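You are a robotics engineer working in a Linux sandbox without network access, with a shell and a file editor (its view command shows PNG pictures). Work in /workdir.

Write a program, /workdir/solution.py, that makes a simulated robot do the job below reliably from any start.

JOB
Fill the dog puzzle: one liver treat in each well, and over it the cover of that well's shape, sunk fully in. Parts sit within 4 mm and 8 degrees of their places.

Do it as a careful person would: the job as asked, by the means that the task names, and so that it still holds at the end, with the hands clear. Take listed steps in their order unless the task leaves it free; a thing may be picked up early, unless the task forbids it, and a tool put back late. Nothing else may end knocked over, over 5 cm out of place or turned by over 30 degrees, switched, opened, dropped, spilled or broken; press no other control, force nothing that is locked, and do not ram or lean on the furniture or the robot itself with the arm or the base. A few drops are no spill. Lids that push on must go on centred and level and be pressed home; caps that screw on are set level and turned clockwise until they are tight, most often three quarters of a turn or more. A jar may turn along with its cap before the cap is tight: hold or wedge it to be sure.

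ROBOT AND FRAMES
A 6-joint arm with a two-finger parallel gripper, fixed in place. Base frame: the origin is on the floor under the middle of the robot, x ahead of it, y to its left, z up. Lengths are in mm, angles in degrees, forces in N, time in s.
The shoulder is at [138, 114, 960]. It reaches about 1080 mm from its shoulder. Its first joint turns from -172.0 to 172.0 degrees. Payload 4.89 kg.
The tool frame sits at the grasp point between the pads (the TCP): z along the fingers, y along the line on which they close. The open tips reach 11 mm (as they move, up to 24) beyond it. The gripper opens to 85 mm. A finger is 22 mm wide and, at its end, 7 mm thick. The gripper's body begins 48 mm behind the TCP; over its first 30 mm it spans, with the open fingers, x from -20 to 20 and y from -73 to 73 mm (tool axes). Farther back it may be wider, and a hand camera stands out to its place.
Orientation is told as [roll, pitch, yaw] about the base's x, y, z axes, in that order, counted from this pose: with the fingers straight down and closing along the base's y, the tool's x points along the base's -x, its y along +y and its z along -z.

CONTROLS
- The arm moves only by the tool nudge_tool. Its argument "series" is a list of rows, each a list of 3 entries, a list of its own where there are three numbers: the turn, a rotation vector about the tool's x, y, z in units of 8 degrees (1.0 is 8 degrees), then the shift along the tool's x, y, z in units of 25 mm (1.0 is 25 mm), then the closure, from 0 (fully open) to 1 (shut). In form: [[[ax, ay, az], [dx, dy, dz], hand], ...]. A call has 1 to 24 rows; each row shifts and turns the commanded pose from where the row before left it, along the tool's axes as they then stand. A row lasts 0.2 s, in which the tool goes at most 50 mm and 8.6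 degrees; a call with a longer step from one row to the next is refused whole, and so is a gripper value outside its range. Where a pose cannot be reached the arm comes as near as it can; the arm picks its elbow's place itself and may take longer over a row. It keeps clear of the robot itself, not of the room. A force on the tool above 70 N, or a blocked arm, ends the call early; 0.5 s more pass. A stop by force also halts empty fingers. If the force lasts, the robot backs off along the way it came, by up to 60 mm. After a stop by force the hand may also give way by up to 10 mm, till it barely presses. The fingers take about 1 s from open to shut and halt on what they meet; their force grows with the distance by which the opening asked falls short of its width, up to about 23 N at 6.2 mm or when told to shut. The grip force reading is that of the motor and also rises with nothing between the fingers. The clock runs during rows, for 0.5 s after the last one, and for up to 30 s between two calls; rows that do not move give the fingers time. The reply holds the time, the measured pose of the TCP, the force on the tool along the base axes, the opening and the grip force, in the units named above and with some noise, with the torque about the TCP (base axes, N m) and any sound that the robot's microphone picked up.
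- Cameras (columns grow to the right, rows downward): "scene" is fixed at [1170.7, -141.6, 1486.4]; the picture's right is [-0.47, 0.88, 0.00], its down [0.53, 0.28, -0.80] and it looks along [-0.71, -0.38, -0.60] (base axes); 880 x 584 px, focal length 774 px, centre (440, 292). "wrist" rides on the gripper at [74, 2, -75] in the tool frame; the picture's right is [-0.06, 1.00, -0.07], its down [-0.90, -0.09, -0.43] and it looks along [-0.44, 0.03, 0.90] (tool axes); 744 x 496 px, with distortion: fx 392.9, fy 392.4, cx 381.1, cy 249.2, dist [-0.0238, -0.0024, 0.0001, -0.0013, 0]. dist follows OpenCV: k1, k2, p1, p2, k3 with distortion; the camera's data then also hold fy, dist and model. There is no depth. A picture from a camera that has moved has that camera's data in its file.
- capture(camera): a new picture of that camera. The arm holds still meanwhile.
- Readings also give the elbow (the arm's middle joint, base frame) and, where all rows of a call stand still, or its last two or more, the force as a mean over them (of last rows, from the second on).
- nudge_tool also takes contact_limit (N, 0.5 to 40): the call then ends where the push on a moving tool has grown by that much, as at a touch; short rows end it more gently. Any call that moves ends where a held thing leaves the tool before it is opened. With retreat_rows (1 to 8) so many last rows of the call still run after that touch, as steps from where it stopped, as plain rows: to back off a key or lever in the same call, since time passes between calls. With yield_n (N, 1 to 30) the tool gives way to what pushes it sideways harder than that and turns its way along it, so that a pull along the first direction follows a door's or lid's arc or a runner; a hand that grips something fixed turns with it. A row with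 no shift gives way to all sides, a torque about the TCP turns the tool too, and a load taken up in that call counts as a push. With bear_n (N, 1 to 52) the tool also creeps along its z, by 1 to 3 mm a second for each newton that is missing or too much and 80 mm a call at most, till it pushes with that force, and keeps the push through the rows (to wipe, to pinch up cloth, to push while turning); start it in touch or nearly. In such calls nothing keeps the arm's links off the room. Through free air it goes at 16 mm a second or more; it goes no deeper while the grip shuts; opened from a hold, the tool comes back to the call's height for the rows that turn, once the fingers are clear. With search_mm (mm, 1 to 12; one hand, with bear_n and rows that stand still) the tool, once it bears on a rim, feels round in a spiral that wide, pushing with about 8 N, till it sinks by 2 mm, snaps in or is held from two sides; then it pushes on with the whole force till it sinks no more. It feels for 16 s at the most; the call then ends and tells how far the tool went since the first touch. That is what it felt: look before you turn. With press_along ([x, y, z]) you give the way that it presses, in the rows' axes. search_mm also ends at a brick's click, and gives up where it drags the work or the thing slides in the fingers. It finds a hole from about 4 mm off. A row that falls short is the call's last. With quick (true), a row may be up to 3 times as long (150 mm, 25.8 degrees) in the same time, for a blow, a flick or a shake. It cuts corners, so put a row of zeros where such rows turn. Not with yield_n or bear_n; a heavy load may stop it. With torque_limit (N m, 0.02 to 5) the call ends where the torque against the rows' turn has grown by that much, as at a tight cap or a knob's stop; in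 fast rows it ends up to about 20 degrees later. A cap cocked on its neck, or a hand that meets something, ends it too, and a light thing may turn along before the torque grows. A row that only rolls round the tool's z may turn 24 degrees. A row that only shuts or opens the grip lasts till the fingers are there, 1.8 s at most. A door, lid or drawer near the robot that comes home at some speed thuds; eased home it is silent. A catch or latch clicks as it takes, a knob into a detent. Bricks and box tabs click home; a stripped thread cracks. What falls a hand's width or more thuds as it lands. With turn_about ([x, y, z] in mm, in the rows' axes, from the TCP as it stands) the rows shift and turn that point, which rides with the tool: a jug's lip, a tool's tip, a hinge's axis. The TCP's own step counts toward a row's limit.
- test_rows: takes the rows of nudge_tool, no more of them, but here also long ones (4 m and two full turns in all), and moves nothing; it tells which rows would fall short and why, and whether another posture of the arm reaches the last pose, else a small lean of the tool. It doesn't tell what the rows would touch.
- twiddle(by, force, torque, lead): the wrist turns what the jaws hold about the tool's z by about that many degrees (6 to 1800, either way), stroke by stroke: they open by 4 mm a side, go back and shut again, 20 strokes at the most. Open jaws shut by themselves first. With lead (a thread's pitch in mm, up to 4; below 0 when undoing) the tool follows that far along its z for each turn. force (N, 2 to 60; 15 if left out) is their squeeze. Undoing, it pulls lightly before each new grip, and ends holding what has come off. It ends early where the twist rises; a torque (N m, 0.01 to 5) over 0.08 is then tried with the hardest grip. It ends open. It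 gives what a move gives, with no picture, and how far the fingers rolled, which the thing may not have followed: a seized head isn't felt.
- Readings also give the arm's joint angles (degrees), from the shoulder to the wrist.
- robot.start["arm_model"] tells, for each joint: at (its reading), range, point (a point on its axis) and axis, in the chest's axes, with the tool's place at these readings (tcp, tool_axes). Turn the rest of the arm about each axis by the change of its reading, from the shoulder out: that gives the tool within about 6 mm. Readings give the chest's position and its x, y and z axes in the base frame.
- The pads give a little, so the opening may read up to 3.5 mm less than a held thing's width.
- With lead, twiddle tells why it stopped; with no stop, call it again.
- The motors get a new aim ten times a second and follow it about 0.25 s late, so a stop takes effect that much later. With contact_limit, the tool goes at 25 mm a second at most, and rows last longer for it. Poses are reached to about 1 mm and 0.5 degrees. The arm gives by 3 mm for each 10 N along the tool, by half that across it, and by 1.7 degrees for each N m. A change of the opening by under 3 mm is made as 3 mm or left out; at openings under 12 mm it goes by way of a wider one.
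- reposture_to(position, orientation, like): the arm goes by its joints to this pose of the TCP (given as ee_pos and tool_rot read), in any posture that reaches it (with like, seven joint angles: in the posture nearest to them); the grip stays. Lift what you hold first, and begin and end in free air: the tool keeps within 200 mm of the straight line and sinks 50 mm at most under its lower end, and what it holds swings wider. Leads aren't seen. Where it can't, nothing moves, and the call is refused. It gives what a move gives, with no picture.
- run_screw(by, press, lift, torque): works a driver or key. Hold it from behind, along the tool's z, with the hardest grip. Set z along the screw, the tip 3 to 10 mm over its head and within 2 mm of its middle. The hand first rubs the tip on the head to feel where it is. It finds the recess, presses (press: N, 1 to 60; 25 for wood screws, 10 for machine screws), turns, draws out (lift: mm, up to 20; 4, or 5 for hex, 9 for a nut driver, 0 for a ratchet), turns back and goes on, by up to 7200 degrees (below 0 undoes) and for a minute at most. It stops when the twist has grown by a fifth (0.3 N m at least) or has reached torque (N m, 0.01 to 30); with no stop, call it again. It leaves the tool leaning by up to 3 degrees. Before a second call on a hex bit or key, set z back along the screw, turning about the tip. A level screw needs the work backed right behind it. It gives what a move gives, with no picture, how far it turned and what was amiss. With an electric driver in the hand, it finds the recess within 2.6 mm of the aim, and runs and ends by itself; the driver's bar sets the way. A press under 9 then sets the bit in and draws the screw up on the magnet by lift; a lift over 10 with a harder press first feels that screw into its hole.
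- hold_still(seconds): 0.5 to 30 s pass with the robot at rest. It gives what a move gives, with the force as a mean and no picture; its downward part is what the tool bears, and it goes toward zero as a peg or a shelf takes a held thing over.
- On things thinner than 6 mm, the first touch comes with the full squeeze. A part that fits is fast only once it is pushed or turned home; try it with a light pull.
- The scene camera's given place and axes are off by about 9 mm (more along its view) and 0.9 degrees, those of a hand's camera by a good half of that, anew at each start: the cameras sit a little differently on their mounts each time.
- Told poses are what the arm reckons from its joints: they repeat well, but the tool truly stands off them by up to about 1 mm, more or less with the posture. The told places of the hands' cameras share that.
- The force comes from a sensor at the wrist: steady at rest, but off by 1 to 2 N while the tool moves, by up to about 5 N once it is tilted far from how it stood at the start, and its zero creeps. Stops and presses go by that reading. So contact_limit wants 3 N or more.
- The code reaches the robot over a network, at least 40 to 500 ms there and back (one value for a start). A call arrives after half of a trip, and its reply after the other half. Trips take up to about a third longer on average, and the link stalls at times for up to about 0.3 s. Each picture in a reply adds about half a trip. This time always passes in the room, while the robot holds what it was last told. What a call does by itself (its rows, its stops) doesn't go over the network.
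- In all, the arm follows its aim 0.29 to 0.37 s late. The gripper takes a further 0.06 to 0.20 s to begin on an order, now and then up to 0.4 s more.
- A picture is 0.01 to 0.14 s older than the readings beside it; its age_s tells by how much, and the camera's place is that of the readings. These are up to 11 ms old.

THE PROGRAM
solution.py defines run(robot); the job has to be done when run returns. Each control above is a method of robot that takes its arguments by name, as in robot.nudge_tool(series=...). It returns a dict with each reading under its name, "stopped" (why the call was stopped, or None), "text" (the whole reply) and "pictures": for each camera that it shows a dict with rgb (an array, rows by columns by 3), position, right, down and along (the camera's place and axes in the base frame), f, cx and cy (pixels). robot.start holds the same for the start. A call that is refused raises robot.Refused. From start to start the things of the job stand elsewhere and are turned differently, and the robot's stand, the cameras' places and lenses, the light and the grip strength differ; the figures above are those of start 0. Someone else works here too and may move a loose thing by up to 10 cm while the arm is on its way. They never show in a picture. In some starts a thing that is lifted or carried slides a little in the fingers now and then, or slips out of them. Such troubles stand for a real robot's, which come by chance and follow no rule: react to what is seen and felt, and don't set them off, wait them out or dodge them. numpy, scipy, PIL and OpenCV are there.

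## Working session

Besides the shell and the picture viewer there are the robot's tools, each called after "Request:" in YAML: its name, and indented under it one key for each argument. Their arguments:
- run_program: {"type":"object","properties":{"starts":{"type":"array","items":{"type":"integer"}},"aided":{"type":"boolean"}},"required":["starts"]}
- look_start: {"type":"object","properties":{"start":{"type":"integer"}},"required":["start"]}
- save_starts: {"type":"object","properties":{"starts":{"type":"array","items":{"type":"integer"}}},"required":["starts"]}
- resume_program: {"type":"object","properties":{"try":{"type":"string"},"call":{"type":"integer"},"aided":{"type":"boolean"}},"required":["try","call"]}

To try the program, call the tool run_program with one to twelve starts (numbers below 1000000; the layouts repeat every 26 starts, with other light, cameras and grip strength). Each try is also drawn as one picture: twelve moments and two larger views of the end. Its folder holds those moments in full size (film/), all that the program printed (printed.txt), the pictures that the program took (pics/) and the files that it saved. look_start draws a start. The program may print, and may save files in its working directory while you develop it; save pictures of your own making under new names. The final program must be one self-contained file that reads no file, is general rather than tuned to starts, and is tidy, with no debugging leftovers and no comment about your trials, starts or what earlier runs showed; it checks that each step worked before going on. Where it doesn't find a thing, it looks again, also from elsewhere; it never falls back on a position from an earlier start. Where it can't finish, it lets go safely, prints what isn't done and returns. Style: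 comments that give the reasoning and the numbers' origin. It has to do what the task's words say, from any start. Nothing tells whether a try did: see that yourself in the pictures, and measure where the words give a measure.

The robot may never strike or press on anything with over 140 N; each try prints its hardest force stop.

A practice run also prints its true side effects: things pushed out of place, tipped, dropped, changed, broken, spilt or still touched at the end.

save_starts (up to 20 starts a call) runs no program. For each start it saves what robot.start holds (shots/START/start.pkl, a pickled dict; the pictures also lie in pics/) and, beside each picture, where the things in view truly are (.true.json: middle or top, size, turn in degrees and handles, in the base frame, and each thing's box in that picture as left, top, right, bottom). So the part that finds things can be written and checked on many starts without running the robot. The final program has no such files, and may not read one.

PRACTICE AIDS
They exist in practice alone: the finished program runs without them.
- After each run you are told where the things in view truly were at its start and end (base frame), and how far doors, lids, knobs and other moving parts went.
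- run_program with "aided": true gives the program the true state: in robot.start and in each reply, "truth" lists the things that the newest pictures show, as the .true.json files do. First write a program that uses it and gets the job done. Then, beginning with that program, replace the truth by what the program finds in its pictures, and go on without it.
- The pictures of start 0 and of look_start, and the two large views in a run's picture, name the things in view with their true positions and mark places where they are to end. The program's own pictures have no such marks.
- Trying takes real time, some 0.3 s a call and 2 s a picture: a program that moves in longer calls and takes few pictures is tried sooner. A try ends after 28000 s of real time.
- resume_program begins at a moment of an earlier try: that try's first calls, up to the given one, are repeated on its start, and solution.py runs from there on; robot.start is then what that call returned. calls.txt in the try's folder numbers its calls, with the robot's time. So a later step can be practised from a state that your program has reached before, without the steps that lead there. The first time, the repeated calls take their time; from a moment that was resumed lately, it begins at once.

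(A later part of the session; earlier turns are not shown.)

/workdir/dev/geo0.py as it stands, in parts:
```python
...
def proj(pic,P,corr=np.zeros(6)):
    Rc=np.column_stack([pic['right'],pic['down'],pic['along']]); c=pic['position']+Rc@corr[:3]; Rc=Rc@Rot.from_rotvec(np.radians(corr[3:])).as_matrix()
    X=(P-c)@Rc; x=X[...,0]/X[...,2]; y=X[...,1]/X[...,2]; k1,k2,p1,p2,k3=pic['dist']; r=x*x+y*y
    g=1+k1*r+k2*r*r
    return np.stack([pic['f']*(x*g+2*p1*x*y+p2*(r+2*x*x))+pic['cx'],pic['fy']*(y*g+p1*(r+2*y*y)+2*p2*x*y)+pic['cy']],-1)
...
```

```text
go [ 822. -458.  882.] [ 0.6 -0.5  0.4] [-0.1  0.2  0. ] [-39.7  65.9  25.5  91.2  90.2  31.2] None [0.1, 0.2, -0.3]
go [ 826. -461.  882.] [-0.3 -0.4  0.2] [ 0.  -0.3 -0.4] [-39.8  67.1  23.3  90.5  89.8 -48.6] None [0.5, 0.7, -0.8]
go [ 412. -605.  882.] [ 0.3 -1.4  0.1] [-0.1 -0.1  0.3] [-70.9  34.8  83.5 118.4  90.   28.4] None [1.1, -0.1, -0.6]
go [ 414. -610.  882.] [ 0.7 -0.3 -0.7] [ 0.3 -0.1 -0. ] [-70.8  35.5  82.3 117.6  89.9 -51.3] None [0.1, -0.3, -0.6]
go [ 847. -551.  874.] [-1.5 -1.3 -2.3] [-0.1  0.3  0.1] [-43.6  70.4  22.9 108.   88.  -98.5] None [0.6, -1.2, 0.3]
go [ 848. -547.  874.] [ 1.1  1.  -0.4] [-0.2  0.1 -0.2] [ -43.2   69.8   24.   108.7   88.1 -157.8] None [0.6, -0.1, 0.9]
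go [ 427. -510.  882.] [ 0.1  0.1 -0.3] [ 0.   0.1 -0.1] [-66.6  26.2  97.5 123.7  90.   27.6] None [0.8, 0.0, 0.0]
go [ 429. -515.  882.] [-0.3 -0.  -0.3] [0.2 0.3 0. ] [-66.5  27.   96.3 123.   90.2 -52.5] None [0.9, 0.6, 0.1]
go [ 706. -314.  877.] [0.2 0.4 0.2] [-0.3  0.2 -0.1] [-36.6  37.2  80.  117.3  90.3  29.2] None [0.0, -0.2, -0.5]
go [ 711. -317.  877.] [-0.7 -0.7 -0.2] [ 0.1 -0.6  0.1] [-36.9  37.7  79.4 117.5  89.6 -51.3] None [0.4, 0.2, -0.3]

start 11: the program ran to its end; ended at 117 s after 70 calls; force stops 0; side effects: none; picture: runs/005_start11/film.png
truly, at the start (base frame, mm): dog puzzle middle [447.0, -610.0, 790.0], turned 163.0 degrees; liver treat middle [561.0, -485.0, 782.0], turned -170.0 degrees; liver treat middle [721.0, -689.0, 770.0], turned 132.0 degrees; liver treat middle [185.0, -594.0, 770.0], turned -103.0 degrees; liver treat middle [467.0, -502.0, 782.0], turned -134.0 degrees; liver treat middle [324.0, -468.0, 782.0], turned -41.0 degrees; liver treat middle [506.0, -450.0, 770.0], turned 63.0 degrees; bone cover middle [241.0, -425.0, 776.0], turned 7.0 degrees; heart cover middle [639.0, -432.0, 776.0], turned 101.0 degrees; house cover middle [347.0, -764.0, 776.0], turned -153.0 degrees; square cover middle [649.0, -659.0, 788.0], turned -100.0 degrees; round cover middle [244.0, -564.0, 788.0], turned 22.0 degrees; hexagon cover middle [663.0, -585.0, 788.0], turned 66.0 degrees; treat board middle [452.0, -595.0, 768.0], turned 178.0 degrees
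truly, at the end (base frame, mm): dog puzzle middle [447.0, -610.0, 790.0], turned 163.0 degrees; liver treat middle [561.0, -485.0, 782.0], turned -170.0 degrees; liver treat middle [721.0, -689.0, 770.0], turned 132.0 degrees; liver treat middle [467.0, -502.0, 782.0], turned -134.0 degrees; liver treat middle [324.0, -468.0, 782.0], turned -41.0 degrees; liver treat middle [506.0, -450.0, 770.0], turned 63.0 degrees; bone cover middle [241.0, -425.0, 776.0], turned 7.0 degrees; heart cover middle [639.0, -432.0, 776.0], turned 101.0 degrees; house cover middle [347.0, -764.0, 776.0], turned -153.0 degrees; square cover middle [649.0, -659.0, 788.0], turned -100.0 degrees; hexagon cover middle [663.0, -585.0, 788.0], turned 66.0 degrees; glass water bottle middle [829.0, -705.0, 907.0], turned -73.0 degrees; treat board middle [452.0, -595.0, 768.0], turned 178.0 degrees; wire bail middle [829.0, -705.0, 1046.0], turned to 0.0 degrees (shut 0.0, open 115.0); bottle stopper middle [829.0, -705.0, 1051.0], turned -73.0 degrees; beach stone middle [728.0, -885.0, 925.0], turned 150.0 degrees
truly, parts that move: wire bail turns from 0 (shut) to 115 (open) degrees: 0 at the start, 0 to 0 on the way, 0 at the end
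  -0. ] [-54.7  65.6  31.  108.6  88.3 -98.4] None [-0.4, -0.3, -0.5]
go [ 711. -674.  874.] [-0.8  0.4 -0.4] [ 0.4  0.  -0. ] [ -54.6   70.    21.1   99.6   88.5 -158.3] None [-0.5, 0.7, 0.0]
go [ 182. -595.  876.] [-0.3  0.1  0.5] [-0.1 -0.   0.3] [-91.2  24.1 101.7 126.   90.   26.6] None [0.1, 0.1, 0.1]
go [ 185. -597.  876.] [-0.2 -0.8  0.1] [-0.1 -0.1 -0.2] [-90.9  24.6 101.  125.6  89.9 -52.5] None [0.1, 0.7, 0.1]
go [ 465. -504.  888.] [ 0.1  0.2 -1.1] [0.1 0.1 0.2] [-63.2  28.   93.7 121.6  90.1  27.7] None [0.0, 0.5, -0.1]
go [ 469. -505.  888.] [0.5 0.5 0.2] [-0.1  0.1 -0.1] [-62.8  28.2  93.2 121.4  90.2 -51.7] None [-0.1, 0.4, 0.4]
go [ 321. -470.  888.] [-0.3 -0.8  0.6] [0.2 0.1 0.3] [-75.4  15.2 112.4 127.4  90.   24.9] None [0.3, 0.5, 0.4]
go [ 325. -471.  888.] [ 0.1  0.7 -0.4] [-0.1 -0.3 -0. ] [-75.1  15.3 112.5 128.1  89.7 -54.4] None [-0.1, 0.5, 0.0]
go [ 504. -452.  876.] [ 0.4 -0.5 -1.4] [ 0.2  0.2 -0.2] [-57.7  27.5  96.6 123.9  90.1  27.7] None [-0.3, 0.5, 0.5]
go [ 508. -453.  876.] [-0.6 -0.3  0.6] [ 0.1 -0.   0. ] [-57.5  27.6  96.2 123.7  90.  -52.3] None [0.2, 0.0, 0.0]
go [ 238. -426.  882.] [ 0.2  0.1 -0.8] [-0.1 -0.1 -0.1] [-84.2   6.4 125.  131.6  89.9  22.8] None [0.3, 0.1, 0.3]
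go [ 242. -428.  882.] [-0.2 -0.6 -0.4] [-0.1  0.   0.1] [-83.8   6.9 124.4 131.3  90.  -57. ] None [0.3, 0.3, 0.6]
go [ 637. -435.  882.] [-0.5 -0.7  0.5] [ 0.1 -0.1  0. ] [-47.8  37.4  78.7 116.1  89.9  28.9] None [0.0, 0.1, 0.5]
go [ 641. -434.  882.] [0.4 0.5 0.4] [ 0.   0.  -0.3] [-47.3  37.8  78.1 115.9  90.  -50.3] None [-0.1, 0.0, 0.0]
go [ 344. -765.  882.] [ 1.  -0.9 -0. ] [-0.  -0.1  0.4] [-79.   50.6  55.1 105.8  89.9  30. ] None [0.2, 0.2, 0.5]
go [ 348. -767.  882.] [0.8 0.6 0.5] [-0.2  0.1 -0.2] [-78.8  50.8  54.6 105.6  90.1 -49.2] None [-0.2, -0.2, 0.3]
go [ 647. -661.  894.] [-0.2 -0.2  0.2] [0.2 0.2 0.1] [-57.2  64.3  26.8  90.9  90.1  30.9] None [0.0, 0.2, 0.4]
go [ 651. -662.  894.] [-0.1 -0.3  0.7] [ 0.1 -0.2 -0.2] [-57.   64.8  25.8  90.7  89.8 -48.6] None [0.0, 0.0, 0.1]
go [ 241. -565.  894.] [-0.9 -0.3  0.1] [-0.4 -0.2  0.3] [-85.4  21.1 103.3 124.8  89.8  26.2] None [0.4, 0.3, 0.0]
go [ 245. -567.  894.] [ 0.3 -0.3 -0.7] [0.2 0.3 0. ] [-84.8  21.7 102.3 123.9  90.2 -52.9] None [-0.2, 0.0, 0.3]
go [ 661. -587.  894.] [ 0.4 -1.9  0.3] [ 0.1  0.  -0.2] [-53.6  54.5  45.9 100.3  90.   30.7] None [-0.1, -0.1, -0.1]
go [ 665. -587.  894.] [-0.5  0.2 -0.1] [0.  0.1 0.2] [-53.3  54.7  45.6 100.1  90.1 -49.4] None [0.3, 0.1, 0.1]

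start 12: the program ran to its end; ended at 145 s after 71 calls; force stops 0; side effects: none; picture: runs/005_start12/film.png
truly, at the start (base frame, mm): dog puzzle middle [465.0, -685.0, 796.0], turned 173.0 degrees; liver treat middle [731.0, -553.0, 776.0], turned -150.0 degrees; liver treat middle [477.0, -521.0, 776.0], turned -174.0 degrees; liver treat middle [479.0, -587.0, 788.0], turned 96.0 degrees; liver treat middle [433.0, -572.0, 788.0], turned -177.0 degrees; liver treat middle [417.0, -513.0, 776.0], turned -106.0 degrees; liver treat middle [337.0, -513.0, 776.0], turned -55.0 degrees; bone cover middle [243.0, -502.0, 790.0], turned -107.0 degrees; heart cover middle [738.0, -679.0, 782.0], turned -154.0 degrees; house cover middle [322.0, -824.0, 782.0], turned -68.0 degrees; square cover middle [698.0, -792.0, 795.0], turned 95.0 degrees; round cover middle [276.0, -626.0, 795.0], turned 86.0 degrees; hexagon cover middle [663.0, -522.0, 782.0], turned -150.0 degrees
truly, at the end (base frame, mm): dog puzzle middle [465.0, -685.0, 796.0], turned 173.0 degrees; liver treat middle [731.0, -553.0, 776.0], turned -150.0 degrees; liver treat middle [433.0, -572.0, 788.0], turned -177.0 degrees; liver treat middle [417.0, -513.0, 776.0], turned -106.0 degrees; liver treat middle [337.0, -513.0, 776.0], turned -55.0 degrees; bone cover middle [243.0, -502.0, 790.0], turned -107.0 degrees; heart cover middle [738.0, -679.0, 782.0], turned -154.0 degrees; house cover middle [322.0, -824.0, 782.0], turned -68.0 degrees; square cover middle [698.0, -792.0, 795.0], turned 95.0 degrees; round cover middle [276.0, -626.0, 795.0], turned 86.0 degrees; hexagon cover middle [663.0, -522.0, 782.0], turned -150.0 degrees; glass water bottle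 middle [796.0, -803.0, 921.0], turned -111.0 degrees; treat board middle [461.0, -665.0, 774.0], turned 174.0 degrees; wire bail middle [796.0, -803.0, 1067.0], turned to 0.0 degrees (shut 0.0, open 115.0); bottle stopper middle [796.0, -803.0, 1073.0], turned -111.0 degrees
truly, parts that move: wire bail turns from 0 (shut) to 115 (open) degrees: 0 at the start, 0 to 0 on the way, 0 at the end
6  85.9 118.5  90.   26.9] None [0.2, -0.3, 0.1]
go [ 505. -533.  889.] [-0.1 -0.5 -0.8] [ 0.   0.  -0.2] [-61.3  33.5  84.4 118.   90.  -49.8] None [-0.4, -0.1, 0.2]
go [ 471. -616.  901.] [ 0.  -0.2  0.4] [ 0.2 -0.   0.2] [-66.8  38.7  73.4 112.   89.9  27.5] None [0.0, 0.1, 0.1]
go [ 506. -600.  901.] [ 0.1 -0.1 -0.6] [-0.2  0.   0.1] [-63.7  39.6  72.1 111.9  90.1 -49.3] None [-0.3, 0.0, 0.3]
go [ 424. -601.  901.] [ 0.2  0.4 -0.2] [-0.1  0.1  0.1] [-69.7  33.7  82.2 115.9  90.1  27.1] None [0.0, 0.1, -0.2]
go [ 459. -586.  901.] [-0.1  0.4  0.8] [ 0.2  0.1 -0.4] [-66.6  34.7  80.2 114.6  90.  -49.3] None [0.0, -0.2, 0.3]
go [ 408. -542.  889.] [ 0.1 -1.1 -0.3] [-0.1 -0.3  0.2] [-69.4  27.6  94.2 121.9  89.8  25.6] None [0.1, 0.1, 0.3]
go [ 444. -526.  889.] [-0.5  0.3 -0.6] [0.2 0.  0.1] [-65.8  28.4  92.7 121.   90.  -50.7] None [-0.2, 0.1, -0.3]
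go [ 325. -541.  889.] [-0.5  0.2  0.5] [-0.3 -0.1 -0.3] [-76.8  22.4 102.  124.7  90.   25.1] None [0.8, -0.1, 0.0]
go [ 362. -529.  889.] [ 0.   0.3 -0.3] [0.  0.1 0.1] [-72.9  23.5 100.5 123.9  90.1 -51.4] None [-0.5, 0.1, 0.1]
go [ 227. -528.  903.] [ 0.3  0.1 -0.3] [ 0.2 -0.1  0.2] [-86.4  15.8 108.9 124.6  89.9  23.4] None [0.0, 0.3, 0.2]
go [ 266. -522.  903.] [-0.  -0.   0.9] [0.1 0.3 0.1] [-82.2  16.6 107.7 124.2  90.3 -52.3] None [-0.3, 0.0, 0.0]
go [ 746. -646.  894.] [-0.3 -0.3  1.6] [-0.1 -0.2 -0.3] [-51.8  67.1  24.9 104.1  88.6 -96.3] None [-0.3, 0.0, -0.1]
go [ 724. -637.  890.] [ 0.1 -0.5 -0.1] [0.1 0.  0.2] [ -52.5   64.3   30.1  103.2   88.8 -157.5] None [0.3, 0.5, 0.1]
go [ 305. -849.  895.] [ 0.3 -0.3 -0.7] [0.1 0.3 0.1] [-82.5  64.3  26.8  90.9  90.3  29.8] None [0.2, 0.1, 0.0]
go [ 344. -845.  895.] [ 0.1 -0.2  0.6] [0.  0.  0.2] [-80.1  66.4  22.6  88.9  90.  -47.9] None [-0.3, 0.0, -0.2]
go [ 699. -746.  903.] [-0.3 -0.5  0.2] [-0.  -0.1 -0.2] [-57.9  70.4  21.  112.3  87.6 -96.1] None [-0.2, 0.7, -0.1]
go [ 678. -736.  896.] [0.2 0.2 0.4] [-0.1  0.1  0.4] [ -58.5   66.6   28.3  112.8   87.7 -157.4] None [-0.3, 0.7, -0.1]
go [ 260. -651.  908.] [ 0.1 -0.2 -0.1] [-0.1  0.1  0.3] [-84.2  30.8  85.7 116.6  90.2  26.5] None [0.1, 0.0, 0.2]
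go [ 298. -646.  908.] [ 0.7  0.3 -0.6] [ 0.   0.2 -0. ] [-80.8  31.8  84.2 115.9  90.2 -49.9] None [-0.6, 0.0, -0.1]
go [ 662. -552.  895.] [ 0.1 -0.9  1.3] [ 0.2 -0.1 -0.2] [-52.1  50.1  53.7 103.7  89.8  29. ] None [-0.3, -0.2, 0.2]
go [ 692. -528.  895.] [-0.3 -0.8  0.6] [ 0.1 -0.1  0.2] [-49.3  51.2  51.8 103.1  89.8 -48.6] None [-0.5, 0.1, -0.1]
```

```bash
cd /workdir
python3 - <<'EOF'
import pickle,numpy as np,cv2
rows=[]
for s in range(1,13):
    L=pickle.load(open(f'runs/005_start{s}/log.pkl','rb'))
    th={}
    for l in L:
        for t in l['truth']: th[(t['name'],tuple(t['centre']))]=t
    pz=[t for t in th.values() if t['name']=='dog puzzle'][0]
    parts=np.array([t['centre'] for t in th.values() if 'cover' in t['name'] or 'liver' in t['name']])
    o=[]
    for t in th.values():
        if any(k in t['name'] for k in('cover','liver','puzzle','board','stone','orange','bail','stopper')): continue
        d=np.linalg.norm((parts-t['centre'])[:,:2],axis=1).min()
        if d-max(t['size'][:2])/2<130: o.append((t['name'][-10:],int(d),[int(v) for v in t['size']]))
    print(s,o)
    if s in(4,6,9,11,3,8): rows.append(np.hstack([cv2.resize(l['pictures']['wrist']['rgb'][...,::-1],None,fx=.6,fy=.6,interpolation=cv2.INTER_AREA) for l in L if l['tag']=='s'][:3]))
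print([r.shape for r in rows])
cv2.imwrite('pics/a.png',np.vstack([r for r in rows if r.shape==rows[0].shape][:4]))
EOF
```

```text
1 [('ter bottle', 130, [88, 88, 312]), ('ruit plate', 144, [202, 202, 21])]
2 [('ter bottle', 135, [80, 80, 282]), ('ruit plate', 177, [205, 205, 21])]
3 [('ter bottle', 151, [92, 92, 325]), ('ruit plate', 182, [197, 197, 21]), ('globe vase', 232, [245, 239, 244])]
4 [('ter bottle', 158, [90, 90, 320]), ('ruit plate', 182, [208, 208, 22])]
5 [('globe vase', 181, [241, 235, 240]), ('ruit plate', 144, [196, 196, 20])]
6 [('ter bottle', 122, [85, 85, 303]), ('ruit plate', 150, [194, 194, 20])]
7 [('globe vase', 203, [245, 238, 243]), ('ruit plate', 167, [197, 197, 21])]
8 [('ter bottle', 164, [90, 90, 318]), ('ruit plate', 176, [197, 197, 21])]
9 [('ter bottle', 115, [83, 83, 293]), ('ruit plate', 135, [196, 196, 20])]
10 [('globe vase', 170, [241, 235, 240]), ('ter bottle', 144, [88, 88, 312]), ('ruit plate', 175, [204, 204, 21])]
11 [('ter bottle', 109, [82, 82, 289]), ('ruit plate', 156, [207, 207, 22])]
12 [('ter bottle', 98, [86, 86, 305]), ('ruit plate', 221, [198, 198, 21])]
[(298, 1338, 3), (298, 1338, 3), (298, 1338, 3), (298, 1338, 3), (298, 1338, 3), (298, 1338, 3)]
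```

View /workdir/pics/a.png

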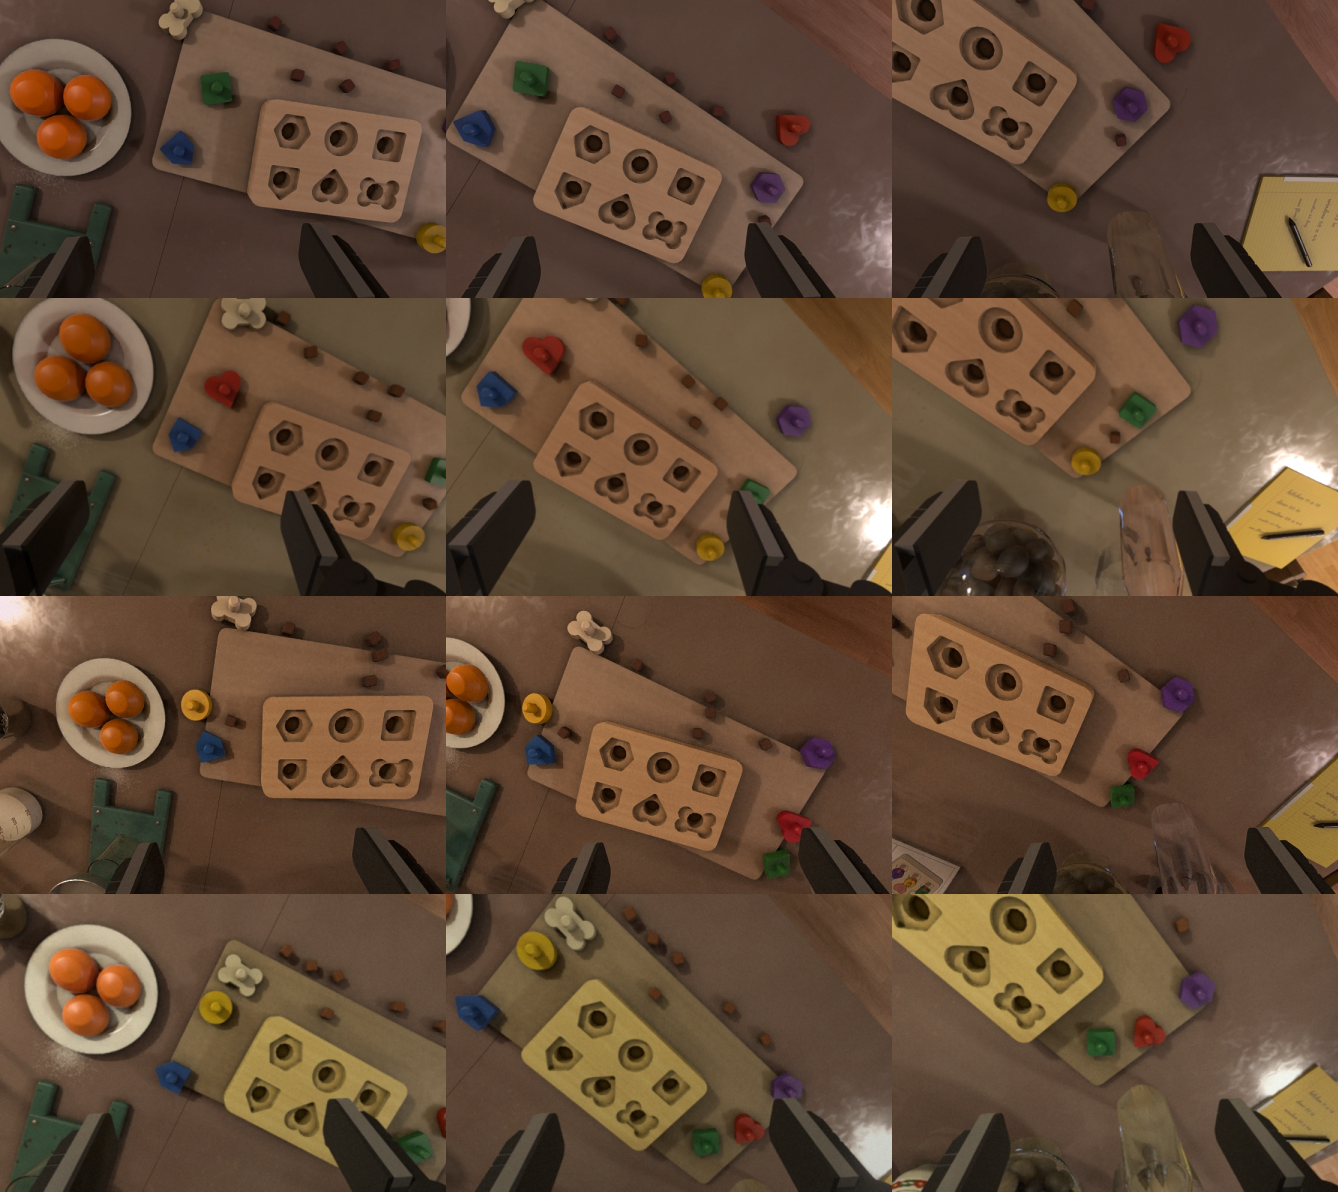

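```bash
cd /workdir/dev && python3 - <<'EOF'
from geo0 import *
cols=[]
for s in range(1,13):
    L=pickle.load(open(f'../runs/005_start{s}/log.pkl','rb'))
    C=[l for l in L if l['tag']=='c']
    tr=[l for l in C if 'liver' in l['thing']['name']][::2][:5]; bo=[l for l in C if 'bone' in l['thing']['name']]
    c=[]
    for l in tr+bo:
        p=l['pictures']['wrist']; uv=proj(p,np.array(l['thing']['centre'])); h=(48 if 'liver' in l['thing']['name'] else 100)
        c.append(cv2.resize(cv2.getRectSubPix(np.ascontiguousarray(p['rgb'][...,::-1]),(2*h,2*h),tuple(uv)),(140,140),interpolation=cv2.INTER_CUBIC))
    cols.append(np.vstack(c))
cv2.imwrite('../pics/a.png',np.clip(np.hstack(cols)*1.5,0,255).astype(np.uint8))
EOF
```

```text
(no output)
```

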